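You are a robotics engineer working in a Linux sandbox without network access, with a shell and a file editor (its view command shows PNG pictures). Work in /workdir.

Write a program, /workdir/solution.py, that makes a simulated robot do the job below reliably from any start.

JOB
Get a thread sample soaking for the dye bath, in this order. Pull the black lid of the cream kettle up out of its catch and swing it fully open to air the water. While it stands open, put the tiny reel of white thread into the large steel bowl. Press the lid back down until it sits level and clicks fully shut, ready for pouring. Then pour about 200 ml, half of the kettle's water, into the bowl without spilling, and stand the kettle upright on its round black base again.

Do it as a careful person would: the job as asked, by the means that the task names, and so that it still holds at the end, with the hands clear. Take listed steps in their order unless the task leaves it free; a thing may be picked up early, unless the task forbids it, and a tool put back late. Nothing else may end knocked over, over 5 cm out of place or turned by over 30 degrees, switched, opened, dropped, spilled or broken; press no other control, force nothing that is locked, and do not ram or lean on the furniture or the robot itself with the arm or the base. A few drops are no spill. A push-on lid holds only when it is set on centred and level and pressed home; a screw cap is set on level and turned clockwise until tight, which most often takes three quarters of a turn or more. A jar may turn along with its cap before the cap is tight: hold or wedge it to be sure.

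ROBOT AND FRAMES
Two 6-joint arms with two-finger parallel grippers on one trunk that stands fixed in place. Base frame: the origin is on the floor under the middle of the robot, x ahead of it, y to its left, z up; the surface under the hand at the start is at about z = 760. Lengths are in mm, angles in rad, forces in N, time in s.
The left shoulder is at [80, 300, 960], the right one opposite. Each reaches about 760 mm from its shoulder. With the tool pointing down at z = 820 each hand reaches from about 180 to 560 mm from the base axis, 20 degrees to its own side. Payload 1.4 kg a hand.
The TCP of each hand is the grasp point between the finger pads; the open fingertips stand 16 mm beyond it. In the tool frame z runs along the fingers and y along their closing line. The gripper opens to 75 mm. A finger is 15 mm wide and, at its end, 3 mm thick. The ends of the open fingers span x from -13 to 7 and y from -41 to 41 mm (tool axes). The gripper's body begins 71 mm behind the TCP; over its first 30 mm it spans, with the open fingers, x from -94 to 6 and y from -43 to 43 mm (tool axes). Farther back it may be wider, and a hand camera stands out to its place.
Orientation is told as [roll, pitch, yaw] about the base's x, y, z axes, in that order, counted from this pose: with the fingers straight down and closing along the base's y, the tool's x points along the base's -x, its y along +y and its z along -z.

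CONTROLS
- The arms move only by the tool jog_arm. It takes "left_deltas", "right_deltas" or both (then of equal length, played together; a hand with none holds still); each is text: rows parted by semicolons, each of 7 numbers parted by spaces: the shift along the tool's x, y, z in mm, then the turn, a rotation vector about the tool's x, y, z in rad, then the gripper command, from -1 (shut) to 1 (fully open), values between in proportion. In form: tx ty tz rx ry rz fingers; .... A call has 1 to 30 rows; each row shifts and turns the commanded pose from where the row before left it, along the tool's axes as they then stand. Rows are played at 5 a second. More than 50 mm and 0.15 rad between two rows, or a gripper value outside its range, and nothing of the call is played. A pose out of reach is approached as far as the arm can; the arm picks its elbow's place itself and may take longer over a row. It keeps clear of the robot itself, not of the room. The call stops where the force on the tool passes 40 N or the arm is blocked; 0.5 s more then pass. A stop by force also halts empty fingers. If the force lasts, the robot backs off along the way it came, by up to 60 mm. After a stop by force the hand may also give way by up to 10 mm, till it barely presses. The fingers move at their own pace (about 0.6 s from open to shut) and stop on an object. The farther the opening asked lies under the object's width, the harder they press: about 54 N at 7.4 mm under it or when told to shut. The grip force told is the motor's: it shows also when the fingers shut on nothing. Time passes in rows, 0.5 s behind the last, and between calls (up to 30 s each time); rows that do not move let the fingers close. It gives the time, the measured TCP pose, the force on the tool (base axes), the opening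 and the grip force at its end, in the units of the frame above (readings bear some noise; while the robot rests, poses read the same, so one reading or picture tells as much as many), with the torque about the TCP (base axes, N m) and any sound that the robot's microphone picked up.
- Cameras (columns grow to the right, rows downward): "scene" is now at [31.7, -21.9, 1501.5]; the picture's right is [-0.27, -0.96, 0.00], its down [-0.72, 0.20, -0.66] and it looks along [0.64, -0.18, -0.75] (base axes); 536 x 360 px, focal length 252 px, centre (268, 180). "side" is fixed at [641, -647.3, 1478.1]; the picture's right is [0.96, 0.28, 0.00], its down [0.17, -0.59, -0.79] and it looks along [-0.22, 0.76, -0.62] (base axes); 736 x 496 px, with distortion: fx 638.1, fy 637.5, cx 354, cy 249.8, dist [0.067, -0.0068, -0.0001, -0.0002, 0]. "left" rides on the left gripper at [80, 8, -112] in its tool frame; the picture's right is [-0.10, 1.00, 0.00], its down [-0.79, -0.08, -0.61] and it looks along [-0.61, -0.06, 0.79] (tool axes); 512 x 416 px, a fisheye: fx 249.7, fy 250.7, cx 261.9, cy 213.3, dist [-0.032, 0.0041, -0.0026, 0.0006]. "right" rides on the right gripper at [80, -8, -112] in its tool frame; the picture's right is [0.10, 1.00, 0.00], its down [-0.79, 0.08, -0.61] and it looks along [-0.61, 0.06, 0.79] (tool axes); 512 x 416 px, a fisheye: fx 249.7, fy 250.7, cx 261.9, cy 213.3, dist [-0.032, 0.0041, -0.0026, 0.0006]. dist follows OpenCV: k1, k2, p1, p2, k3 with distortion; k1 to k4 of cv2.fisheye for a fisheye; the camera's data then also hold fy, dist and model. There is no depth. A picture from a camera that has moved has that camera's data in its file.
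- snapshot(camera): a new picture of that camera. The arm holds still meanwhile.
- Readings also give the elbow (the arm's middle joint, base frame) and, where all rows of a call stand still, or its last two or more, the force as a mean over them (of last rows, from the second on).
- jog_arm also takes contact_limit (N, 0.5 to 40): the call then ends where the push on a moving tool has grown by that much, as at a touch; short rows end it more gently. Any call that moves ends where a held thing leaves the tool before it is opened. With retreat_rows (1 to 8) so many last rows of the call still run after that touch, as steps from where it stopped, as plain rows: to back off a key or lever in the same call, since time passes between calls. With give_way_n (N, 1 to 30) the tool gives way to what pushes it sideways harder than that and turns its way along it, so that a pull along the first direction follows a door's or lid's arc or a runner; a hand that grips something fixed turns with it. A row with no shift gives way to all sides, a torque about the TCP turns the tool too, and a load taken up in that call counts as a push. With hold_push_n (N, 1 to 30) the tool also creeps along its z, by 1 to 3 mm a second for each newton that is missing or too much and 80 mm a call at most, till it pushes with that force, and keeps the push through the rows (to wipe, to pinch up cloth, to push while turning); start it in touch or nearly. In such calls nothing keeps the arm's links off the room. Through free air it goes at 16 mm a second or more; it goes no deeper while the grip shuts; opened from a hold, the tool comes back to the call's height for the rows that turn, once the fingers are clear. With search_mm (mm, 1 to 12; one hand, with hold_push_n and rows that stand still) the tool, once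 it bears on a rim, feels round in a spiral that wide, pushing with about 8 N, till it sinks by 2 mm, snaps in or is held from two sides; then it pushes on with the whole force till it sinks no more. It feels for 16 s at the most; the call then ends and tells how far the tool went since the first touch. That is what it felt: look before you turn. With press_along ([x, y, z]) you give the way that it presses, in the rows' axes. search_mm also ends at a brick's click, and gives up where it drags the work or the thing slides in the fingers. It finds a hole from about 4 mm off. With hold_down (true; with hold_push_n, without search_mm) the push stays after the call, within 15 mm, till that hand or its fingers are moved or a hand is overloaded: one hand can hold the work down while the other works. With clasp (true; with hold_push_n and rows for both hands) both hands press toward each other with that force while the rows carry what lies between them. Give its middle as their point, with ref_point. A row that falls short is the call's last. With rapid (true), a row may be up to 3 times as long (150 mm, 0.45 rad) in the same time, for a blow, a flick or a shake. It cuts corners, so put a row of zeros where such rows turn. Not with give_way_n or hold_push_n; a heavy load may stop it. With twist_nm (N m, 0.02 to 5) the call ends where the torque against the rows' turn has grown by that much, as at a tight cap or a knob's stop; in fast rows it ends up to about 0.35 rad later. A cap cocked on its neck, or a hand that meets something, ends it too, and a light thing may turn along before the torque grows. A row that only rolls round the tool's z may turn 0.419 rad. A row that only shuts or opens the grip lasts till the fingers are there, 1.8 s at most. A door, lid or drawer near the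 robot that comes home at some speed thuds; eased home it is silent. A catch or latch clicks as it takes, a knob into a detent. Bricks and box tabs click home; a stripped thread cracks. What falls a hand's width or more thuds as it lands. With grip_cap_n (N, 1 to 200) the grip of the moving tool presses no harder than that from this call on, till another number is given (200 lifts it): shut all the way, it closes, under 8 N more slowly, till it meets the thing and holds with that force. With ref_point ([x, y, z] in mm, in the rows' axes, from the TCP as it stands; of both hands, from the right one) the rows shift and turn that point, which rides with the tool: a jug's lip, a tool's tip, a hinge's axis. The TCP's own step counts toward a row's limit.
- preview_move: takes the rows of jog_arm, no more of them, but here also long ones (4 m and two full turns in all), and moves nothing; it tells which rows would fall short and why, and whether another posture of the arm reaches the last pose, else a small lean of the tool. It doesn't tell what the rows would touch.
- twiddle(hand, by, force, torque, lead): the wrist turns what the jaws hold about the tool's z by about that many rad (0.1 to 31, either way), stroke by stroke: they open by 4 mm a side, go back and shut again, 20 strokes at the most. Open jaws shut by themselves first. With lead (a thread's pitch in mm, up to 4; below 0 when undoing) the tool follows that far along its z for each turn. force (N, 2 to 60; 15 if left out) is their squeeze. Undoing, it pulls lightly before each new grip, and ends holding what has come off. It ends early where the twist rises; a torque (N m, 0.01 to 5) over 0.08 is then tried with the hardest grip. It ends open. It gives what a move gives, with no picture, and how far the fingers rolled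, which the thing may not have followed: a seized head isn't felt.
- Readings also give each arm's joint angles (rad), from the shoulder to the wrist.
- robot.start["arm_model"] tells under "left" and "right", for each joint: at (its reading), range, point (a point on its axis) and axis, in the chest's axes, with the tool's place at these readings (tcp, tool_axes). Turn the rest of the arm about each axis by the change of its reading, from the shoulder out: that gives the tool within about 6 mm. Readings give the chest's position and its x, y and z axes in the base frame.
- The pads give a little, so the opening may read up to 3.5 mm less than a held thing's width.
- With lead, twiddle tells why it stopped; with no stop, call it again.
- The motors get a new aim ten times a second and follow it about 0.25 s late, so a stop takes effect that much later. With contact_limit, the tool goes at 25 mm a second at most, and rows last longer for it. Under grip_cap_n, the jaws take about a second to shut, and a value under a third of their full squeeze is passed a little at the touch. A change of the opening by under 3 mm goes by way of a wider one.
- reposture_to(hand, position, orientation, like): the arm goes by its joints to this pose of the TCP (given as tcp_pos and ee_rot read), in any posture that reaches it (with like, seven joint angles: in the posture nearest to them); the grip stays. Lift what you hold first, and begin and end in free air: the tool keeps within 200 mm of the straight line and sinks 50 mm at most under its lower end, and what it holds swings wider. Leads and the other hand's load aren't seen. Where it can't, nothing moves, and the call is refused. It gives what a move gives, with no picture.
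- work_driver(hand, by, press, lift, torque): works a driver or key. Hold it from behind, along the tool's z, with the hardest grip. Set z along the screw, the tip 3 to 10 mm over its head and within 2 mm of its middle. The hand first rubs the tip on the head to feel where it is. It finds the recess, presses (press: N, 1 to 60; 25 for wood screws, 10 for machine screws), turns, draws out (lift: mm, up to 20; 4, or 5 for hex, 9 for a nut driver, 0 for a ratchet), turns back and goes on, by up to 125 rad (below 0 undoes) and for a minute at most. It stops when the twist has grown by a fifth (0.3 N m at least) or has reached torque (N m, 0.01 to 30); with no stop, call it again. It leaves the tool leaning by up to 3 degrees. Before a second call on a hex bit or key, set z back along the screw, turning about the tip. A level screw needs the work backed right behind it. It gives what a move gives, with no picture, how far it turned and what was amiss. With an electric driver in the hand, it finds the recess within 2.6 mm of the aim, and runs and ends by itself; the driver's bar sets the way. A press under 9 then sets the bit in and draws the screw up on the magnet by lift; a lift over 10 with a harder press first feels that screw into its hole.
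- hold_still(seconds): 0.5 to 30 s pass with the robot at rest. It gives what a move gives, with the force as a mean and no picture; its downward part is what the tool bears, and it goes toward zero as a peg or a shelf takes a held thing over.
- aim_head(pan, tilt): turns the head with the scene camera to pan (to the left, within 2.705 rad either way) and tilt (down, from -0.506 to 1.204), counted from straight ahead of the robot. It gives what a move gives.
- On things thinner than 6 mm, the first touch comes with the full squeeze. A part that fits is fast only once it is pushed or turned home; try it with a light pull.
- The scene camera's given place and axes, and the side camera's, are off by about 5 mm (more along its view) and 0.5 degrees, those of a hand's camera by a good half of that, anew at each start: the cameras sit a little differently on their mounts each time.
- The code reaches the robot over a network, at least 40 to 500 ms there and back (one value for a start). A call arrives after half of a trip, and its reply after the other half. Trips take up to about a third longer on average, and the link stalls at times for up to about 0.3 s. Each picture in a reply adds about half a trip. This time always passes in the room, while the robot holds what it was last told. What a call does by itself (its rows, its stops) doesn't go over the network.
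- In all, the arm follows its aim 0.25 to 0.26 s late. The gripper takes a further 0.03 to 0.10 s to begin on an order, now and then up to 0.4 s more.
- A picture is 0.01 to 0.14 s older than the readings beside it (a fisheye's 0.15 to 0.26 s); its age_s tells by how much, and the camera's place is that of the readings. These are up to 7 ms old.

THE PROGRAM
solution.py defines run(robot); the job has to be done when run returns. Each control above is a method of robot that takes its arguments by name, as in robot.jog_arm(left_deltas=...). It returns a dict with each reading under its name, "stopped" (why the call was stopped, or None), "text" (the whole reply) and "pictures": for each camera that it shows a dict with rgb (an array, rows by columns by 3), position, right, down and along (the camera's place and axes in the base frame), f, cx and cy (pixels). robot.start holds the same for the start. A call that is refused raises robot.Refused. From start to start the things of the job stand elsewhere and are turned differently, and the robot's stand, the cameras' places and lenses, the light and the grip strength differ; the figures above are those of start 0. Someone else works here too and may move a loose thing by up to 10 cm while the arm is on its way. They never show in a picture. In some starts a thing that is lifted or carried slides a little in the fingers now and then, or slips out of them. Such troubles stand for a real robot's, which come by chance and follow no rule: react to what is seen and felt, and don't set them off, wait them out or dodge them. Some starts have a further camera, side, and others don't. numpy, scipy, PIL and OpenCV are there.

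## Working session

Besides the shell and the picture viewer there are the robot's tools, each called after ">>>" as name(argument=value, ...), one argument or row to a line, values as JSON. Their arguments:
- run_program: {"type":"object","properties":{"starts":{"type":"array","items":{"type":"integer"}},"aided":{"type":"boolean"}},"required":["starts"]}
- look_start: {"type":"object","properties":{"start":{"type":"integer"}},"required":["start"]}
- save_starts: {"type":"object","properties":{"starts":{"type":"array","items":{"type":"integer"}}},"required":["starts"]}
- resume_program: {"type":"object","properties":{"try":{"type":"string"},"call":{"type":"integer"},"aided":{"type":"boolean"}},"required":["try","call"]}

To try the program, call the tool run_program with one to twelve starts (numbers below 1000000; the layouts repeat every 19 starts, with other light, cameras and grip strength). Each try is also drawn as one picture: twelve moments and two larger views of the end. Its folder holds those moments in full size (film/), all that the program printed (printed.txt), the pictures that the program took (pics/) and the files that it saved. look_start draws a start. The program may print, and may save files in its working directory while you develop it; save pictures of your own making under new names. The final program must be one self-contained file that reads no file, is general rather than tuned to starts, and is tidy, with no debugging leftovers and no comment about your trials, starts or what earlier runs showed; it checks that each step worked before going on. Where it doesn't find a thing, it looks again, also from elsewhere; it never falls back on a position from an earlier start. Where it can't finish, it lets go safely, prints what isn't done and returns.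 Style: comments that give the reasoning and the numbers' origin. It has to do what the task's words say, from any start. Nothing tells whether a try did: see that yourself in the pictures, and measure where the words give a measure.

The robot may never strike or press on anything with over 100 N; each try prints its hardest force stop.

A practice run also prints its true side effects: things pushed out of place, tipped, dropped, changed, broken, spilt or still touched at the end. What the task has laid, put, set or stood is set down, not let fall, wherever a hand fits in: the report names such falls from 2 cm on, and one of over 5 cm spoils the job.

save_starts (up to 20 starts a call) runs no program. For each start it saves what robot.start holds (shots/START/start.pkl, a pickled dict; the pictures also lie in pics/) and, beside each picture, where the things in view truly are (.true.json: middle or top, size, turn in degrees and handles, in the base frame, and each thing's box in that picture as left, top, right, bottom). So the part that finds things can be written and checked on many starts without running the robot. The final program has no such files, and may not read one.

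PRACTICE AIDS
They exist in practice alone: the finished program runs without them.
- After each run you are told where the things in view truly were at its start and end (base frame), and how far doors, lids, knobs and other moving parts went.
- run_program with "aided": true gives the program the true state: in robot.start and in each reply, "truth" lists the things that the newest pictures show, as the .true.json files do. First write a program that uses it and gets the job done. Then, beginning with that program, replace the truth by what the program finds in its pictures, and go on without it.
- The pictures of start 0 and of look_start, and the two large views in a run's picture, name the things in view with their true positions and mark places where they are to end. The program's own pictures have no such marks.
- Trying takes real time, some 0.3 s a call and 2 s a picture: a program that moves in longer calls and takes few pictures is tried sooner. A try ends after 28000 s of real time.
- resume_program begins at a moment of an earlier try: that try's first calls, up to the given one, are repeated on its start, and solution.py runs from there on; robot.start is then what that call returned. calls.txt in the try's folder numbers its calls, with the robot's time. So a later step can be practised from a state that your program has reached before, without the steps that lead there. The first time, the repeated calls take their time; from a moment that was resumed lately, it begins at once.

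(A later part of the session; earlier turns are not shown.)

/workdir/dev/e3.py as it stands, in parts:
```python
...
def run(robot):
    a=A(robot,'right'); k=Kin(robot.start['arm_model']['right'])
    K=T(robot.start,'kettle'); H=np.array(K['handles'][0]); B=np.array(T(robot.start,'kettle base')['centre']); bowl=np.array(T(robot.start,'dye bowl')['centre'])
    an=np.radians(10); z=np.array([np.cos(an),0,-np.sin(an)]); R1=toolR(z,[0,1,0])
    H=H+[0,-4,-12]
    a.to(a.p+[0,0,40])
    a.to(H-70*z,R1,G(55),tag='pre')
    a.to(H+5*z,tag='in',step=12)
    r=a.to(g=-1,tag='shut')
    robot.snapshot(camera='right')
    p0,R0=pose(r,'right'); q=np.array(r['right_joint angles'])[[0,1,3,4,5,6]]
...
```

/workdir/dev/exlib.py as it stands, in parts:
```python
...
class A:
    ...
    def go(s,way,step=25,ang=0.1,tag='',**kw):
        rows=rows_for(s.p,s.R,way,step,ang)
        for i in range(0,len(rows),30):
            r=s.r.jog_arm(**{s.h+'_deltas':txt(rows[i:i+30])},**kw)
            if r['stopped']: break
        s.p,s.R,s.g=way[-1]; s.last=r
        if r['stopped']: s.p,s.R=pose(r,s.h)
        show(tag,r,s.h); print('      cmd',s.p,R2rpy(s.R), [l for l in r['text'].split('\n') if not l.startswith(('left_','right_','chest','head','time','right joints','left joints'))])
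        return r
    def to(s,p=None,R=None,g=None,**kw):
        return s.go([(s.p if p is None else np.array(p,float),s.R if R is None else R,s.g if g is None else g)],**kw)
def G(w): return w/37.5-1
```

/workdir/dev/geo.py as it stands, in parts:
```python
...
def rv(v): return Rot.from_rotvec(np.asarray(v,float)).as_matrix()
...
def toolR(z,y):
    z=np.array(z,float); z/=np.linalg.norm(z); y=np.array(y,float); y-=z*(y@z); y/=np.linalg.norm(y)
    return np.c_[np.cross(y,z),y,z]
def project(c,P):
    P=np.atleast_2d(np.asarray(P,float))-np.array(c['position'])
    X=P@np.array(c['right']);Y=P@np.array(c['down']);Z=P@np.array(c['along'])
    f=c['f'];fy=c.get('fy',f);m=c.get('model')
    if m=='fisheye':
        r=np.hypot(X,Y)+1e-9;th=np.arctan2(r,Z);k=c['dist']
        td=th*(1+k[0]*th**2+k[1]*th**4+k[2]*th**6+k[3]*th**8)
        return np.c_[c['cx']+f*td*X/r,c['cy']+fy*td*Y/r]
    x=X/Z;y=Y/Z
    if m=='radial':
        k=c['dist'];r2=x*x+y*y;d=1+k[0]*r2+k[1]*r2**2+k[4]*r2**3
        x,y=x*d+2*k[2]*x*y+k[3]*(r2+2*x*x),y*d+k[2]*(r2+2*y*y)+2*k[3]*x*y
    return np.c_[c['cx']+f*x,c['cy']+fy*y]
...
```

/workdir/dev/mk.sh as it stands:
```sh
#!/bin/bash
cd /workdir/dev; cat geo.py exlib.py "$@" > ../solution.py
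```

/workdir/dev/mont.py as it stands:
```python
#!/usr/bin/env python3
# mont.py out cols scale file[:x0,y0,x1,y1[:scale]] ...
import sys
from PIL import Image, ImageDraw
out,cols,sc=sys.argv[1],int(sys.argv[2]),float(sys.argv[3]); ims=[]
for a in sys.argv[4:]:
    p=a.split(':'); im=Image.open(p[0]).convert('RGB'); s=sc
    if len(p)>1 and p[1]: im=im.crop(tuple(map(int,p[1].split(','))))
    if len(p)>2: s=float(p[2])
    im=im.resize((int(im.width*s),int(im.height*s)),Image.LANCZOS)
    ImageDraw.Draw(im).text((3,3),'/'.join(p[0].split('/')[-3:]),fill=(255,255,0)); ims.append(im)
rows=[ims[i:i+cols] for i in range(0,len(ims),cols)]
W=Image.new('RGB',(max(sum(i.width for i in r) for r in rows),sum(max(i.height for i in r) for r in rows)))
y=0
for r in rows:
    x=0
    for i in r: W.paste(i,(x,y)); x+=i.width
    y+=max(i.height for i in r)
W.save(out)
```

```bash
cd /workdir/runs/004_start6; head -50 printed.txt | cut -c1-260; ls pics | grep png | tr '\n' ' '
```

```text
 t 1.1 [395.6, -297.6, 917.9] [0.005, 0.016, 0.008] F [-1.8, -0.2, -2.4] T [0.01, -0.05, 0.03] open 75.0 0.1 stop None []
      cmd [ 397.3 -297.6  922.5] [0.   0.   0.01] []
pre t 4.7 [492.1, -317.1, 892.0] [-0.026, -1.4, 0.028] F [0.7, -0.3, 4.5] T [0.01, 0.1, 0.02] open 55.0 0.1 stop None []
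      cmd [ 491.06 -319.    889.16] [ 0.  -1.4  0. ] []
in t 6.7 [563.2, -317.8, 880.1] [-0.023, -1.405, 0.028] F [-6.6, -1.5, 5.0] T [0.04, -0.17, 0.17] open 55.0 0.1 stop None []
      cmd [ 564.92 -319.    876.13] [ 0.  -1.4  0. ] []
shut t 7.9 [563.0, -318.8, 878.2] [-0.079, -1.402, 0.086] F [-4.1, 0.2, 1.5] T [-0.2, -0.12, 0.0] open 21.1 54.0 stop None []
      cmd [ 564.92 -319.    876.13] [ 0.  -1.4  0. ] []
load t 12.3 [563.3, -318.7, 879.0] [-0.127, -1.398, 0.136] F [0.3, -0.4, -0.8] T [-0.16, 0.07, -0.01] open 21.2 54.0 stop stopped in row 15 (right hand): the arm was blocked; the commanded pose is now the measured one []
      cmd [ 563.3 -318.7  879. ] [-0.13 -1.4   0.14] ['stops so far: 1', 'stopped in row 15 (right hand): the arm was blocked; the commanded pose is now the measured one']
[-0.054, 0.543, 0.0, 2.351, -1.152, 1.511, -0.033] [-0.05  0.55  2.35 -1.16  1.51 -0.02]
     {'name': 'kettle', 'centre': [562.0, -223.0, 874.0], 'yaw': -89.0, 'tilt': 0, 'foot_top_z': [776.0, 972.0], 'handles': [[564.0, -316.0, 889.0]]}
lift t 18.4 [536.2, -329.0, 916.6] [-0.154, -1.206, 0.124] F [-3.6, -0.2, -4.9] T [-0.68, -0.31, -0.04] open 20.8 53.7 stop stopped in row 24 (right hand): the arm was blocked; the commanded pose is now the measured one []
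      cmd [ 536.2 -329.   916.6] [-0.15 -1.21  0.12] ['stops so far: 2', 'stopped in row 24 (right hand): the arm was blocked; the commanded pose is now the measured one']
[-0.063, 0.246, 0.0, 2.323, -0.639, 1.55, -0.066] [-0.06  0.21  2.26 -0.74  1.51 -0.02] [ 563.  -318.8  978.2] [-0.08 -1.4   0.09]
     {'name': 'kettle', 'centre': [532.0, -235.0, 888.0], 'yaw': -91.0, 'tilt': 12, 'foot_top_z': [772.0, 1005.0], 'handles': [[534.0, -328.0, 907.0]]}
tilt30 t 25.9 [567.7, -281.6, 1011.2] [-0.911, -0.88, 0.929] F [0.7, 0.0, -11.8] T [-1.08, -0.9, 0.12] open 21.0 53.9 stop stopped in row 30 (right hand): the arm was blocked; the commanded pose is now the measured one []
      cmd [ 567.7 -281.6 1011.2] [-0.91 -0.88  0.93] ['stops so far: 3', 'stopped in row 30 (right hand): the arm was blocked; the commanded pose is now the measured one']
[-0.06 -0.03  0.18  0.1  -0.05  0.02] 0.0008197784667104655 [ 606.   -252.99 1103.9 ]
[]
     {'name': 'dye bowl', 'centre': [603.0, 82.0, 822.0], 'yaw': 83.0, 'tilt': 0, 'foot_top_z': [760.0, 885.0]}
     {'name': 'kettle', 'centre': [554.0, -205.0, 927.0], 'yaw': -88.0, 'tilt': 36, 'foot_top_z': [771.0, 1083.0], 'handles': [[561.0, -276.0, 989.0]]}
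tilt50 t 35.2 [584.3, -208.4, 1082.3] [-1.33, -0.585, 1.309] F [1.5, 0.5, -12.2] T [-0.53, -0.64, 0.0] open 20.7 53.8 stop stopped in row 26 (right hand): the arm was blocked; the commanded pose is now the measured one []
      cmd [ 584.3 -208.4 1082.3] [-1.33 -0.58  1.31] ['stops so far: 4', 'stopped in row 26 (right hand): the arm was blocked; the commanded pose is now the measured one']
[ 0.   -0.05  0.11  0.05 -0.   -0.03] 0.0002346451503554177 [ 606.   -201.25 1109.41]
[]
     {'name': 'dye bowl', 'centre': [603.0, 82.0, 822.0], 'yaw': 83.0, 'tilt': 0, 'foot_top_z': [760.0, 885.0]}
     {'name': 'kettle', 'centre': [571.0, -156.0, 970.0], 'yaw': -79.0, 'tilt': 56, 'foot_top_z': [815.0, 1125.0], 'handles': [[583.0, -196.0, 1055.0]]}
tilt62 t 43.1 [596.9, -158.2, 1086.4] [-1.423, -0.395, 1.363] F [1.3, 1.5, -12.7] T [-0.37, -0.62, 0.04] open 20.7 53.9 stop stopped in row 18 (right hand): the arm was blocked; the commanded pose is now the measured one []
      cmd [ 596.9 -158.2 1086.4] [-1.42 -0.4   1.36] ['stops so far: 5', 'stopped in row 18 (right hand): the arm was blocked; the commanded pose is now the measured one']
[ 0.01 -0.01  0.05  0.03  0.01 -0.03] 0.00035987746231850687 [ 606.   -156.14 1104.5 ]
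[]
     {'name': 'dye bowl', 'centre': [603.0, 82.0, 822.0], 'yaw': 83.0, 'tilt': 0, 'foot_top_z': [760.0, 885.0]}
     {'name': 'kettle', 'centre': [588.0, -121.0, 969.0], 'yaw': -76.0, 'tilt': 68, 'foot_top_z': [824.0, 1115.0], 'handles': [[597.0, -142.0, 1061.0]]}
tilt68 t 49.6 [595.9, -145.7, 1082.6] [-1.448, -0.321, 1.368] F [1.2, 0.6, -12.7] T [-0.17, -0.56, 0.03] open 20.7 54.5 stop stopped in row 12 (right hand): the arm was blocked; the commanded pose is now the measured one []
      cmd [ 595.9 -145.7 1082.6] [-1.45 -0.32  1.37] ['stops so far: 6', 'stopped in row 12 (right hand): the arm was blocked; the commanded pose is now the measured one']
[ 0.   -0.02  0.07  0.02  0.01 -0.  ] 0.0001514733038629879 [ 606.   -140.58 1102.35]
[]
     {'name': 'dye bowl', 'centre': [603.0, 83.0, 822.0], 'yaw': 83.0, 'tilt': 0, 'foot_top_z': [760.0, 885.0]}
     {'name': 'kettle', 'centre': [588.0, -115.0, 963.0], 'yaw': -73.0, 'tilt': 72, 'foot_top_z': [822.0, 1104.0], 'handles': [[597.0, -129.0, 1056.0]]}
tilt72 t 55.6 [597.4, -131.4, 1080.1] [-1.468, -0.256, 1.386] F [-0.7, -1.2, -9.4] T [-0.13, -0.02, 0.34] open 20.7 54.5 stop stopped in row 10 (right hand): the arm was blocked; the commanded pose is now the measured one []
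      cmd [ 597.4 -131.4 1080.1] [-1.47 -0.26  1.39] ['stops so far: 7', 'stopped in row 10 (right hand): the arm was blocked; the commanded pose is now the measured one']
[ 0.01 -0.01  0.07 -0.    0.   -0.  ] 6.60540478366156e-05 [ 606.   -129.21 1103.31]
[]
     {'name': 'dye bowl', 'centre': [603.0, 81.0, 826.0], 'yaw': 84.0, 'tilt': 4, 'foot_top_z': [752.0, 900.0]}
     {'name': 'kettle', 'centre': [591.0, -108.0, 963.0], 'yaw': -71.0, 'tilt': 76, 'foot_top_z': [827.0, 1099.0], 'handles': [[599.0, -116.0, 1057.0]]}
tilt75 t 61.8 [598.7, -121.9, 1085.1] [-1.48, -0.215, 1.391] F [-0.1, -2.3, -9.0] T [0.01, -0.33, 0.17] open 20.7 53.7 stop stopped in row 10 (right hand): the arm was blocked; the commanded pose is now the measured one []
      cmd [ 598.7 -121.9 1085.1] [-1.48 -0.21  1.39] ['stops so far: 8', 'stopped in row 10 (right hand): the arm was blocked; the commanded pose is now the measured one']
[ 0.   -0.01  0.06  0.    0.    0.01] 3.691536281378176e-05 [ 606.   -120.2  1105.99]
[]
000_left.png 000_right.png 000_scene.png 000_side.png 006_right.png 009_scene.png 012_right.png 013_scene.png 017_side.png 018_scene.png 022_side.png 023_scene.png 027_side.png 028_scene.png 032_side.png 033_scene.png 037_side.png 038_scene.png 042_side.png 043_scene.png 047_side.png 048_scene.png 052_side.png 053_scene.png 054_right.png 
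```

```bash
cd /workdir/runs/004_start6/pics; /workdir/dev/mont.py /tmp/a.png 4 1.1 032_side.png:180,100,560,480 042_side.png:180,100,560,480 047_side.png:180,100,560,480 052_side.png:180,100,560,480 033_scene.png:130,70,320,260:2.2 048_scene.png:130,70,320,260:2.2 053_scene.png:130,70,320,260:2.2 054_right.png::0.85
```

```text
(no output)
```

View /tmp/a.png

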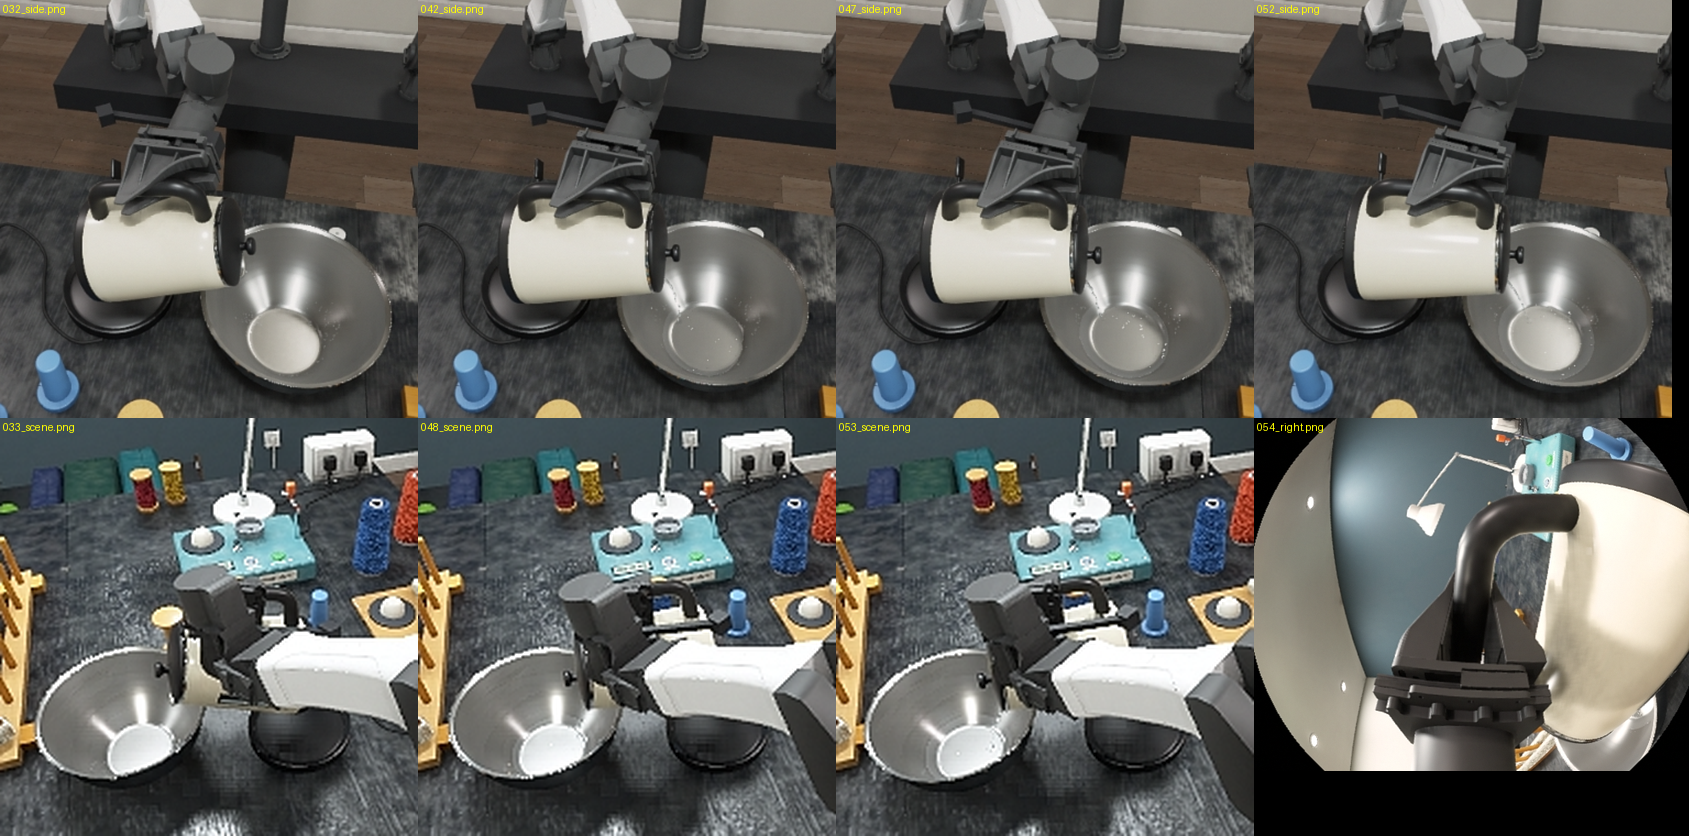

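```bash
cd /workdir/dev && cat > shape.py <<'EOF'
# bundle fit of the kettle's shape on pictures with known truth
from geo import *
import json,glob,pickle
from scipy.optimize import least_squares
from scipy.ndimage import map_coordinates, gaussian_filter
def load(f):
    c=json.load(open(f.replace('.png','.json'))); c['rgb']=cv2.imread(f)[:,:,::-1].copy()
    for k in('position','right','down','along'): c[k]=np.array(c[k],float)
    return c
P0=dict(r0=77.5,z0=20,r1=61,z1=185,rl=59,zl=197,hu=129,ht=176,hb=52,hc=22,hr=11,kr=10.5,kz=222,ku=13,lip=78,zlip=194,rb=89.5,zb=4,gz0=45,gz1=135,gw=10,chord=38)
def circ(r,z,a0=0,a1=360,n=40,u=0):
    a=np.radians(np.linspace(a0,a1,n)); return np.c_[u+r*np.cos(a),r*np.sin(a),np.full(n,z)]
def curves(P,C):
    out={}
    az=np.degrees(np.arctan2(C[1],C[0])); D=np.hypot(C[0],C[1]); s=(P['r1']-P['r0'])/(P['z1']-P['z0'])
    rc=P['r0']+s*(C[2]-P['z0']); half=np.degrees(np.arccos(np.clip(rc/D,-1,1)))
    z=np.linspace(P['z0']+8,P['z1']-15,14); r=P['r0']+s*(z-P['z0'])
    for sg in(1,-1):
        a=np.radians(az+sg*half); out['sil%d'%sg]=np.c_[r*np.cos(a),r*np.sin(a),z]
    out['foot']=circ(P['r0'],P['z0'],az-half+10,az+half-10,24)
    out['lid']=circ(P['rl'],P['zl'],50,310,40)
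    out['knob']=circ(P['kr'],P['kz'],0,360,14,P['ku'])
    out['base']=circ(P['rb'],P['zb'],az-100,az+100,24)
    out['lip']=np.array([[P['lip'],0,P['zlip']],[P['lip']+.01,0,P['zlip']]])
    hu,ht,hb,hc=P['hu'],P['ht'],P['hb'],P['hc']; t=np.linspace(0,np.pi/2,5)
    line=np.r_[np.c_[np.linspace(-70,-hu+hc,5)[:-1],np.full(4,ht)],np.c_[-hu+hc-hc*np.sin(t),ht-hc+hc*np.cos(t)],np.c_[np.full(8,-hu),np.linspace(ht-hc,hb+hc,10)[1:-1]],np.c_[-hu+hc-hc*np.cos(t),hb+hc-hc*np.sin(t)],np.c_[np.linspace(-hu+hc,-82,4)[1:],np.full(3,hb)]]
    L=np.c_[line[:,0],np.zeros(len(line)),line[:,1]]; T=np.gradient(L,axis=0); n=np.cross(T,L-C); n/=np.linalg.norm(n,axis=1)[:,None]
    out['h1']=L+P['hr']*n; out['h2']=L-P['hr']*n
    for sg in(1,-1):
        z=np.linspace(P['gz0'],P['gz1'],6); r=P['r0']+s*(z-P['z0'])+1
        out['g%d'%sg]=np.c_[np.full(6,sg*P['gw']),r,z]
    return out
def draw(c,P,R,t,sc=4,box=None):
    C=R.T@(c['position']-t); cv=curves(P,C); uv={k:project(c,v@R.T+t) for k,v in cv.items()}
    a=np.vstack(list(uv.values())); H,W=c['rgb'].shape[:2]
    x0,y0=np.maximum(a.min(0)-8,0).astype(int); x1,y1=np.minimum(a.max(0)+8,[W,H]).astype(int)
    sc=560/(y1-y0)
    im=cv2.resize((255*(c['rgb'][y0:y1,x0:x1]/255.)**0.7).astype(np.uint8),None,fx=sc,fy=sc,interpolation=cv2.INTER_CUBIC)
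    for k,v in uv.items():
        for p in v: cv2.circle(im,tuple(((p-[x0,y0]+OFF)*sc*16).astype(int)),24,(255,0,0),-1,cv2.LINE_AA,4)
    return im
OFF=0.0
def kpose(s):
    T={t['name']:t for t in json.load(open(f'/workdir/shots/{s}/pics/000_scene.true.json'))['things']}
    return rv([0,0,np.pi/2]),np.r_[T['kettle base']['centre'][:2],776.]
if __name__=='__main__':
    ims=[]
    for f,s in[('shots/5/pics/000_side.png',5),('shots/6/pics/000_side.png',6),('shots/4/pics/000_side.png',4),('runs/002_start6/pics/019_right.png',6)]:
        ims.append(draw(load('../'+f),P0,*kpose(s)))
    cv2.imwrite('/tmp/a.png',np.hstack([i[:558] for i in ims])[:,:,::-1])
EOF
python3 shape.py
```

```text
(no output)
```

View /tmp/a.png

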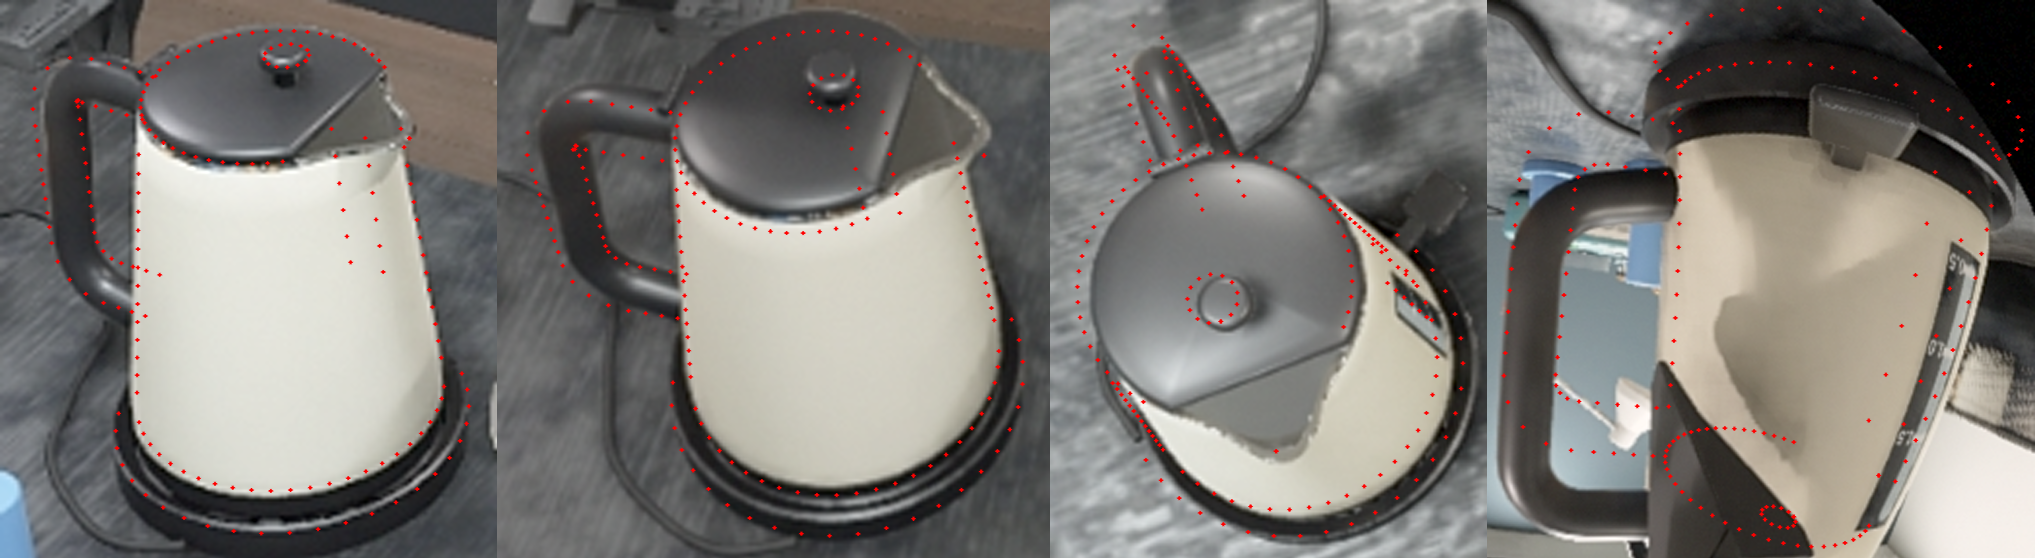

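```bash
cd /workdir/dev && cat > e4.py <<'EOF'
import pickle,json
def aim(pitch,yaw=0):
    a=np.radians(pitch); b=np.radians(yaw)
    return toolR([np.cos(a)*np.cos(b),np.cos(a)*np.sin(b),-np.sin(a)],[-np.sin(b),np.cos(b),0])
def run(robot):
    import builtins
    a=A(robot,'right'); b=A(robot,'left'); log=[]
    K=T(robot.start,'kettle'); H=np.array(K['handles'][0]); B=np.array(T(robot.start,'kettle base')['centre']); bowl=np.array(T(robot.start,'dye bowl')['centre'])
    N=np.array(T(robot.start,'kettle lid')['handles'][0]); S=np.array(T(robot.start,'thread spool')['centre'])
    global show
    show=lambda *x:None
    def snap(tag,arm,cam=None):
        r=robot.snapshot(camera=cam or arm.h); c=r['pictures'][cam or arm.h]
        log.append(dict(tag=tag,cam=c,read={k:v for k,v in arm.last.items() if k not in('pictures','truth')},cmd=(arm.p,arm.R),truth=r['truth'],h=arm.h))
    a.to(a.p+[-40,0,120]); b.to(b.p+[-40,0,120])
    robot.aim_head(pan=0.05,tilt=0.9); snap('scene',a,'scene')
    R=aim(40,15); a.to(N-130*R[:,2],R); snap('knobfar',a)
    R=aim(30,15); a.to(N-55*R[:,2],R); snap('knobnear',a)
    a.to(N-130*R[:,2]); R=aim(10); a.to(H+[0,-4,-10]-120*R[:,2],R,G(55)); snap('hfar',a)
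    a.to(H+[0,-4,-10]-45*R[:,2]); snap('hnear',a)
    R=aim(25,-35); b.to([bowl[0]-230,bowl[1]+10,1020],R); snap('obs',b)
    R=aim(60,-15); b.to(S-160*R[:,2],R); snap('sfar',b)
    b.to(S-80*R[:,2]); snap('snear',b)
    b.to(S-200*R[:,2]); R=aim(60,-15); b.to(bowl+[-40,10,130],R); snap('bowl',b)
    pickle.dump(dict(log=log,truth=robot.start['truth'],model=robot.start['arm_model']),open('data.pkl','wb'))
EOF
sed -i "s/show(tag,r,s.h); print('      cmd'/show(tag,r,s.h)\n        if tag or r['stopped']: print('      cmd'/" exlib.py
./mk.sh e4.py
```

```text
(no output)
```

>>> run_program(
  starts=[0,1,3,5,6,17],
  aided=true,
)

```text
start 0: the program ran to its end; ended at 32 s after 22 calls; force stops 0; side effects: none; picture: runs/005_start0/film.png
truly, at the start (base frame, mm): kettle lid middle [561.0, -143.0, 975.0], turned to -0.0 degrees (shut 0.0, open 82.0); thread spool middle [393.0, 220.0, 781.0], turned -48.0 degrees; dye bowl middle [580.0, 120.0, 822.0], turned -90.0 degrees; kettle middle [560.0, -171.0, 874.0], turned -90.0 degrees; kettle switch middle [463.0, -195.0, 798.0], turned to 0.0 degrees (shut 0.0, open 14.0); kettle plug middle [540.0, -380.0, 781.0], turned -90.0 degrees; kettle base cord middle [569.0, -268.0, 769.0]; kettle base middle [560.0, -140.0, 771.0], turned -90.0 degrees; ball winder core middle [740.0, -180.0, 807.0], turned -90.0 degrees; ball winder core middle [800.0, -260.0, 807.0], turned -90.0 degrees; ball winder crank middle [660.0, -620.0, 823.0], turned to 0.0 degrees (shut 0.0, open 360.0); taut yarn hank middle [676.0, 600.0, 813.0], turned -90.0 degrees
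truly, at the end (base frame, mm): kettle lid middle [561.0, -143.0, 975.0], turned to -0.0 degrees (shut 0.0, open 82.0); thread spool middle [393.0, 220.0, 781.0], turned -48.0 degrees; dye bowl middle [580.0, 120.0, 822.0], turned -90.0 degrees; kettle middle [560.0, -171.0, 874.0], turned -90.0 degrees; kettle base top [560.0, -140.0, 777.0], turned 0.0 degrees; kettle switch middle [463.0, -195.0, 798.0], turned to 0.0 degrees (shut 0.0, open 14.0); kettle base cord middle [569.0, -268.0, 769.0]; kettle plug middle [540.0, -380.0, 781.0], turned -90.0 degrees; kettle base middle [560.0, -140.0, 771.0], turned -90.0 degrees; ball winder core middle [740.0, -180.0, 807.0], turned -90.0 degrees; ball winder core middle [800.0, -260.0, 807.0], turned -90.0 degrees; empty spool middle [820.0, 40.0, 811.0], turned -90.0 degrees; empty spool middle [800.0, -40.0, 811.0], turned -90.0 degrees; ball winder crank middle [660.0, -620.0, 823.0], turned to 0.0 degrees (shut 0.0, open 360.0); full spool middle [870.0, -110.0, 811.0], turned -90.0 degrees; ball winder chuck middle [810.0, -548.0, 811.0], turned to 0.0 degrees (shut 0.0, open 360.0)
truly, parts that move: kettle lid turns from 0 (shut) to 82 (open) degrees: -0 at the start, -0 to -0 on the way, -0 at the end; kettle switch turns from 0 (shut) to 14 (open) degrees: 0 at the start, 0 to 0 on the way, 0 at the end; ball winder crank turns from 0 (shut) to 360 (open) degrees: 0 at the start, 0 to 0 on the way, 0 at the end; ball winder chuck turns from 0 (shut) to 360 (open) degrees: 0 at the start, 0 to 0 on the way, 0 at the end

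start 1: the program ran to its end; ended at 27 s after 22 calls; force stops 0; side effects: none; picture: runs/005_start1/film.png
truly, at the start (base frame, mm): kettle lid middle [611.0, -93.0, 975.0], turned to -0.0 degrees (shut 0.0, open 82.0); thread spool middle [449.0, 92.0, 781.0], turned 157.0 degrees; dye bowl middle [667.0, 194.0, 822.0], turned 6.0 degrees; kettle middle [610.0, -121.0, 874.0], turned -90.0 degrees; kettle switch middle [513.0, -145.0, 798.0], turned to 0.0 degrees (shut 0.0, open 14.0); kettle plug middle [590.0, -330.0, 781.0], turned -90.0 degrees; kettle base cord middle [619.0, -218.0, 769.0]; kettle base middle [610.0, -90.0, 771.0], turned -90.0 degrees; ball winder crank middle [710.0, -570.0, 823.0], turned to 0.0 degrees (shut 0.0, open 360.0); ball winder core middle [790.0, -130.0, 807.0], turned -90.0 degrees
truly, at the end (base frame, mm): kettle lid middle [611.0, -93.0, 975.0], turned to -0.0 degrees (shut 0.0, open 82.0); thread spool middle [449.0, 92.0, 781.0], turned 157.0 degrees; dye bowl middle [667.0, 194.0, 822.0], turned 6.0 degrees; kettle middle [610.0, -121.0, 874.0], turned -90.0 degrees; kettle base top [610.0, -90.0, 777.0], turned 0.0 degrees; kettle base cord middle [619.0, -218.0, 769.0]; kettle switch middle [513.0, -145.0, 798.0], turned to 0.0 degrees (shut 0.0, open 14.0); kettle plug middle [590.0, -330.0, 781.0], turned -90.0 degrees; kettle base middle [610.0, -90.0, 771.0], turned -90.0 degrees; ball winder core middle [790.0, -130.0, 807.0], turned -90.0 degrees; ball winder core middle [850.0, -210.0, 807.0], turned -90.0 degrees; empty spool middle [870.0, 90.0, 811.0], turned -90.0 degrees; empty spool middle [850.0, 10.0, 811.0], turned -90.0 degrees; ball winder crank middle [710.0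, -570.0, 823.0], turned to 0.0 degrees (shut 0.0, open 360.0); full spool middle [920.0, -60.0, 811.0], turned -90.0 degrees; ball winder chuck middle [860.0, -498.0, 811.0], turned to 0.0 degrees (shut 0.0, open 360.0)
truly, parts that move: kettle lid turns from 0 (shut) to 82 (open) degrees: -0 at the start, -0 to -0 on the way, -0 at the end; kettle switch turns from 0 (shut) to 14 (open) degrees: 0 at the start, 0 to 0 on the way, 0 at the end; ball winder crank turns from 0 (shut) to 360 (open) degrees: 0 at the start, 0 to 0 on the way, 0 at the end; ball winder chuck turns from 0 (shut) to 360 (open) degrees: 0 at the start, 0 to 0 on the way, 0 at the end

start 3: the program ran to its end; ended at 27 s after 22 calls; force stops 0; side effects: none; picture: runs/005_start3/film.png
truly, at the start (base frame, mm): kettle lid middle [611.0, -143.0, 975.0], turned to -0.0 degrees (shut 0.0, open 82.0); thread spool middle [394.0, 193.0, 781.0], turned 99.0 degrees; dye bowl middle [654.0, 111.0, 822.0], turned -171.0 degrees; kettle middle [610.0, -171.0, 874.0], turned -90.0 degrees; kettle switch middle [513.0, -195.0, 798.0], turned to 0.0 degrees (shut 0.0, open 14.0); kettle plug middle [590.0, -380.0, 781.0], turned -90.0 degrees; kettle base cord middle [619.0, -268.0, 769.0]; kettle base middle [610.0, -140.0, 771.0], turned -90.0 degrees; ball winder core middle [790.0, -180.0, 807.0], turned -90.0 degrees; taut yarn hank middle [726.0, 600.0, 813.0], turned -90.0 degrees
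truly, at the end (base frame, mm): kettle lid middle [611.0, -143.0, 975.0], turned to -0.0 degrees (shut 0.0, open 82.0); thread spool middle [394.0, 193.0, 781.0], turned 99.0 degrees; dye bowl middle [654.0, 111.0, 822.0], turned -171.0 degrees; kettle middle [610.0, -171.0, 874.0], turned -90.0 degrees; kettle base top [610.0, -140.0, 777.0], turned 0.0 degrees; kettle switch middle [513.0, -195.0, 798.0], turned to 0.0 degrees (shut 0.0, open 14.0); kettle base cord middle [619.0, -268.0, 769.0]; kettle plug middle [590.0, -380.0, 781.0], turned -90.0 degrees; kettle base middle [610.0, -140.0, 771.0], turned -90.0 degrees; ball winder core middle [790.0, -180.0, 807.0], turned -90.0 degrees; ball winder core middle [850.0, -260.0, 807.0], turned -90.0 degrees; empty spool middle [870.0, 40.0, 811.0], turned -90.0 degrees; empty spool middle [850.0, -40.0, 811.0], turned -90.0 degrees; ball winder crank middle [710.0, -620.0, 823.0], turned to 0.0 degrees (shut 0.0, open 360.0); full spool middle [920.0, -110.0, 811.0], turned -90.0 degrees; ball winder chuck middle [860.0, -548.0, 811.0], turned to 0.0 degrees (shut 0.0, open 360.0)
truly, parts that move: kettle lid turns from 0 (shut) to 82 (open) degrees: -0 at the start, -0 to -0 on the way, -0 at the end; kettle switch turns from 0 (shut) to 14 (open) degrees: 0 at the start, 0 to 0 on the way, 0 at the end; ball winder crank turns from 0 (shut) to 360 (open) degrees: 0 at the start, 0 to 0 on the way, 0 at the end; ball winder chuck turns from 0 (shut) to 360 (open) degrees: 0 at the start, 0 to 0 on the way, 0 at the end

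start 5: the program ran to its end; ended at 32 s after 22 calls; force stops 0; side effects: none; picture: runs/005_start5/film.png
truly, at the start (base frame, mm): kettle lid middle [511.0, -93.0, 975.0], turned to -0.0 degrees (shut 0.0, open 82.0); thread spool middle [373.0, 356.0, 781.0], turned 101.0 degrees; dye bowl middle [514.0, 181.0, 822.0], turned 178.0 degrees; kettle middle [510.0, -121.0, 874.0], turned -90.0 degrees; kettle plug middle [490.0, -330.0, 781.0], turned -90.0 degrees; kettle switch middle [413.0, -145.0, 798.0], turned to 0.0 degrees (shut 0.0, open 14.0); kettle base cord middle [519.0, -218.0, 769.0]; kettle base middle [510.0, -90.0, 771.0], turned -90.0 degrees; ball winder crank middle [610.0, -570.0, 823.0], turned to 0.0 degrees (shut 0.0, open 360.0); ball winder core middle [690.0, -130.0, 807.0], turned -90.0 degrees; ball winder core middle [750.0, -210.0, 807.0], turned -90.0 degrees; ball winder chuck middle [760.0, -498.0, 811.0], turned to 0.0 degrees (shut 0.0, open 360.0)
truly, at the end (base frame, mm): kettle lid middle [511.0, -93.0, 975.0], turned to -0.0 degrees (shut 0.0, open 82.0); thread spool middle [373.0, 356.0, 781.0], turned 101.0 degrees; dye bowl middle [514.0, 181.0, 822.0], turned 178.0 degrees; kettle middle [510.0, -121.0, 874.0], turned -90.0 degrees; kettle base top [510.0, -90.0, 777.0], turned 0.0 degrees; kettle base cord middle [519.0, -218.0, 769.0]; kettle switch middle [413.0, -145.0, 798.0], turned to 0.0 degrees (shut 0.0, open 14.0); kettle plug middle [490.0, -330.0, 781.0], turned -90.0 degrees; kettle base middle [510.0, -90.0, 771.0], turned -90.0 degrees; ball winder core middle [690.0, -130.0, 807.0], turned -90.0 degrees; ball winder core middle [750.0, -210.0, 807.0], turned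 -90.0 degrees; empty spool middle [770.0, 90.0, 811.0], turned -90.0 degrees; empty spool middle [750.0, 10.0, 811.0], turned -90.0 degrees; ball winder crank middle [610.0, -570.0, 823.0], turned to 0.0 degrees (shut 0.0, open 360.0); full spool middle [820.0, -60.0, 811.0], turned -90.0 degrees; ball winder chuck middle [760.0, -498.0, 811.0], turned to 0.0 degrees (shut 0.0, open 360.0)
truly, parts that move: kettle lid turns from 0 (shut) to 82 (open) degrees: -0 at the start, -0 to -0 on the way, -0 at the end; kettle switch turns from 0 (shut) to 14 (open) degrees: 0 at the start, 0 to 0 on the way, 0 at the end; ball winder crank turns from 0 (shut) to 360 (open) degrees: 0 at the start, 0 to 0 on the way, 0 at the end; ball winder chuck turns from 0 (shut) to 360 (open) degrees: 0 at the start, 0 to 0 on the way, 0 at the end

start 6: the program ran to its end; ended at 27 s after 22 calls; force stops 0; side effects: none; picture: runs/005_start6/film.png
truly, at the start (base frame, mm): kettle lid middle [561.0, -193.0, 975.0], turned to -0.0 degrees (shut 0.0, open 82.0); thread spool middle [413.0, 156.0, 781.0], turned 133.0 degrees; dye bowl middle [603.0, 82.0, 822.0], turned 83.0 degrees; kettle middle [560.0, -221.0, 874.0], turned -90.0 degrees; kettle switch middle [463.0, -245.0, 798.0], turned to 0.0 degrees (shut 0.0, open 14.0); kettle base cord middle [569.0, -318.0, 769.0]; kettle plug middle [540.0, -430.0, 781.0], turned -90.0 degrees; kettle base middle [560.0, -190.0, 771.0], turned -90.0 degrees; ball winder core middle [740.0, -230.0, 807.0], turned -90.0 degrees; taut yarn hank middle [676.0, 550.0, 813.0], turned -90.0 degrees; ball winder core middle [800.0, -310.0, 807.0], turned -90.0 degrees
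truly, at the end (base frame, mm): kettle lid middle [561.0, -193.0, 975.0], turned to -0.0 degrees (shut 0.0, open 82.0); thread spool middle [413.0, 156.0, 781.0], turned 133.0 degrees; dye bowl middle [603.0, 82.0, 822.0], turned 83.0 degrees; kettle middle [560.0, -221.0, 874.0], turned -90.0 degrees; kettle base cord middle [569.0, -318.0, 769.0]; kettle switch middle [463.0, -245.0, 798.0], turned to 0.0 degrees (shut 0.0, open 14.0); kettle plug middle [540.0, -430.0, 781.0], turned -90.0 degrees; kettle base middle [560.0, -190.0, 771.0], turned -90.0 degrees; ball winder core middle [740.0, -230.0, 807.0], turned -90.0 degrees; ball winder core middle [800.0, -310.0, 807.0], turned -90.0 degrees; empty spool middle [820.0, -10.0, 811.0], turned -90.0 degrees; empty spool middle [800.0, -90.0, 811.0], turned -90.0 degrees; ball winder crank middle [660.0, -670.0, 823.0], turned to 0.0 degrees (shut 0.0, open 360.0); full spool middle [870.0, -160.0, 811.0], turned -90.0 degrees; ball winder chuck middle [810.0, -598.0, 811.0], turned to 0.0 degrees (shut 0.0, open 360.0)
truly, parts that move: kettle lid turns from 0 (shut) to 82 (open) degrees: -0 at the start, -0 to -0 on the way, -0 at the end; kettle switch turns from 0 (shut) to 14 (open) degrees: 0 at the start, 0 to 0 on the way, 0 at the end; ball winder crank turns from 0 (shut) to 360 (open) degrees: 0 at the start, 0 to 0 on the way, 0 at the end; ball winder chuck turns from 0 (shut) to 360 (open) degrees: 0 at the start, 0 to 0 on the way, 0 at the end

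start 17: the program ran to its end; ended at 33 s after 22 calls; force stops 0; side effects: none; picture: runs/005_start17/film.png
truly, at the start (base frame, mm): kettle lid middle [511.0, -143.0, 975.0], turned to -0.0 degrees (shut 0.0, open 82.0); thread spool middle [352.0, 285.0, 781.0], turned -145.0 degrees; dye bowl middle [520.0, 107.0, 822.0], turned -84.0 degrees; kettle middle [510.0, -171.0, 874.0], turned -90.0 degrees; kettle switch middle [413.0, -195.0, 798.0], turned to 0.0 degrees (shut 0.0, open 14.0); kettle plug middle [490.0, -380.0, 781.0], turned -90.0 degrees; kettle base cord middle [519.0, -268.0, 769.0]; kettle base middle [510.0, -140.0, 771.0], turned -90.0 degrees; ball winder core middle [690.0, -180.0, 807.0], turned -90.0 degrees; ball winder core middle [750.0, -260.0, 807.0], turned -90.0 degrees; taut yarn hank middle [626.0, 600.0, 813.0], turned -90.0 degrees; ball winder crank middle [610.0, -620.0, 823.0], turned to 0.0 degrees (shut 0.0, open 360.0); empty spool middle [750.0, -40.0, 811.0], turned -90.0 degrees; ball winder chuck middle [760.0, -548.0, 811.0], turned to 0.0 degrees (shut 0.0, open 360.0)
truly, at the end (base frame, mm): kettle lid middle [511.0, -143.0, 975.0], turned to -0.0 degrees (shut 0.0, open 82.0); thread spool middle [352.0, 285.0, 781.0], turned -145.0 degrees; dye bowl middle [520.0, 107.0, 822.0], turned -84.0 degrees; kettle middle [510.0, -171.0, 874.0], turned -90.0 degrees; kettle base top [510.0, -140.0, 777.0], turned 0.0 degrees; kettle switch middle [413.0, -195.0, 798.0], turned to 0.0 degrees (shut 0.0, open 14.0); kettle base cord middle [519.0, -268.0, 769.0]; kettle plug middle [490.0, -380.0, 781.0], turned -90.0 degrees; kettle base middle [510.0, -140.0, 771.0], turned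 -90.0 degrees; ball winder core middle [690.0, -180.0, 807.0], turned -90.0 degrees; ball winder core middle [750.0, -260.0, 807.0], turned -90.0 degrees; empty spool middle [770.0, 40.0, 811.0], turned -90.0 degrees; empty spool middle [750.0, -40.0, 811.0], turned -90.0 degrees; ball winder crank middle [610.0, -620.0, 823.0], turned to 0.0 degrees (shut 0.0, open 360.0); full spool middle [820.0, -110.0, 811.0], turned -90.0 degrees; ball winder chuck middle [760.0, -548.0, 811.0], turned to 0.0 degrees (shut 0.0, open 360.0)
truly, parts that move: kettle lid turns from 0 (shut) to 82 (open) degrees: -0 at the start, -0 to -0 on the way, -0 at the end; kettle switch turns from 0 (shut) to 14 (open) degrees: 0 at the start, 0 to 0 on the way, 0 at the end; ball winder crank turns from 0 (shut) to 360 (open) degrees: 0 at the start, 0 to 0 on the way, 0 at the end; ball winder chuck turns from 0 (shut) to 360 (open) degrees: 0 at the start, 0 to 0 on the way, 0 at the end
```

```bash
cd /workdir/runs; ls 005_start1 005_start1/pics | grep -v json | tr '\n' ' '; cat 005_start*/printed.txt | head; /workdir/dev/mont.py /tmp/a.png 4 0.9 $(ls 005_start1/pics/*_right.png 005_start1/pics/*_left.png | grep -v 000_ | sort -t/ -k3)
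```

```text
005_start1: calls.txt data.pkl film film.png pics printed.txt solution.py  005_start1/pics: 000_left.png 000_right.png 000_scene.png 000_side.png 004_scene.png 006_right.png 008_right.png 012_right.png 014_right.png 017_left.png 019_left.png 021_left.png 025_left.png 
```

View /tmp/a.png

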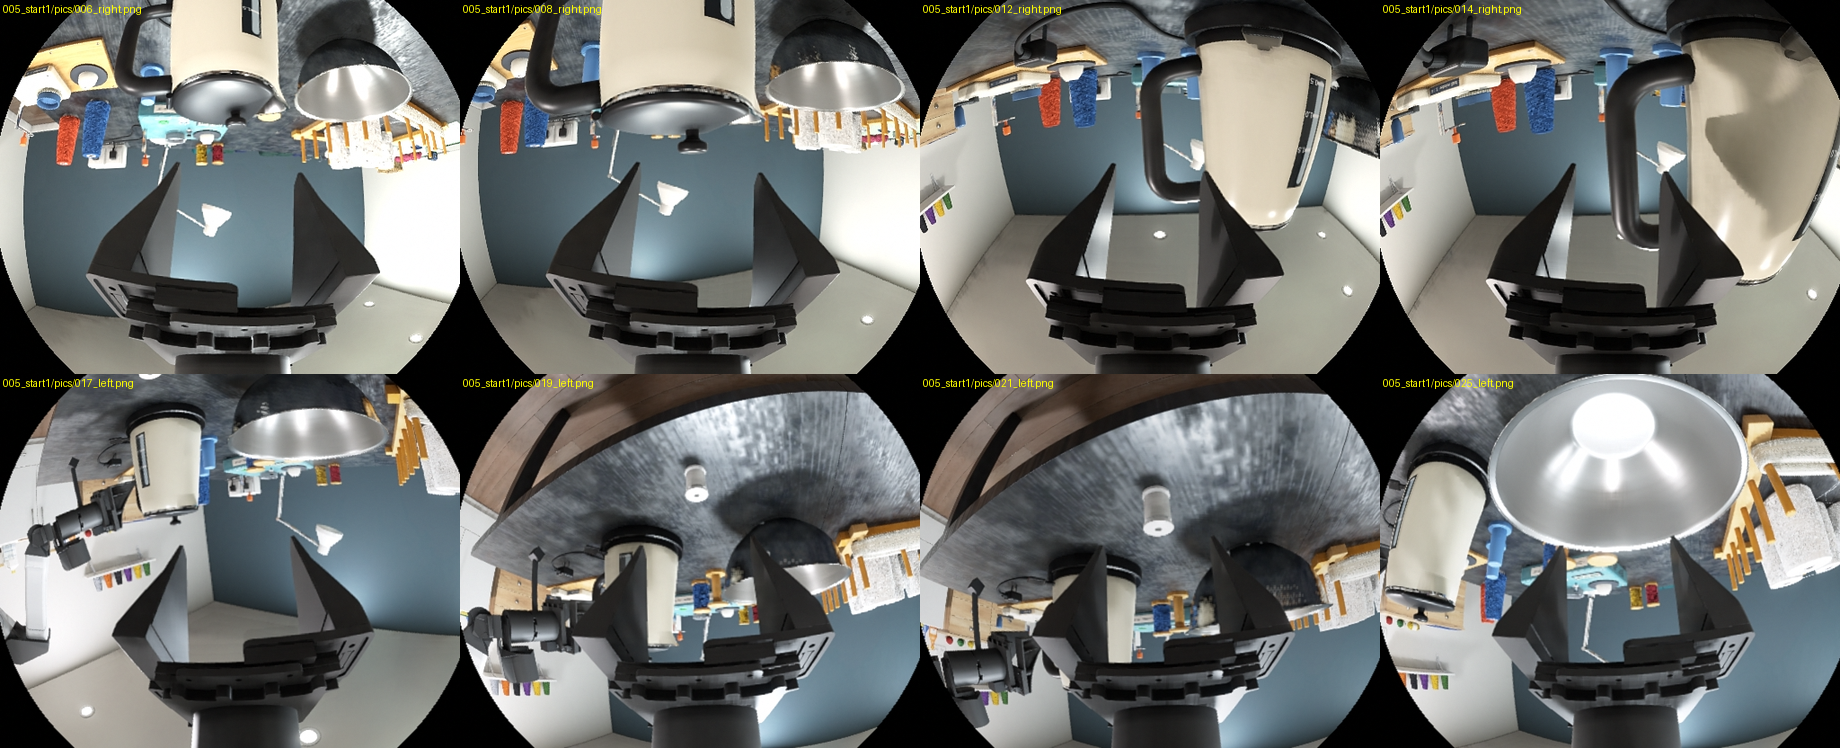

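```bash
cd /workdir/runs; /workdir/dev/mont.py /tmp/a.png 2 3 005_start1/pics/008_right.png:60,0,360,190 005_start6/pics/008_right.png:60,0,360,190 005_start3/pics/017_left.png:100,0,450,190:2.57 005_start17/pics/017_left.png:100,0,450,190:2.57
```

```text
Traceback (most recent call last):
  File "/workdir/dev/mont.py", line 7, in <module>
    p=a.split(':'); im=Image.open(p[0]).convert('RGB'); s=sc
                       ~~~~~~~~~~^^^^^^
FileNotFoundError: [Errno 2] No such file or directory: '005_start6/pics/008_right.png'
```

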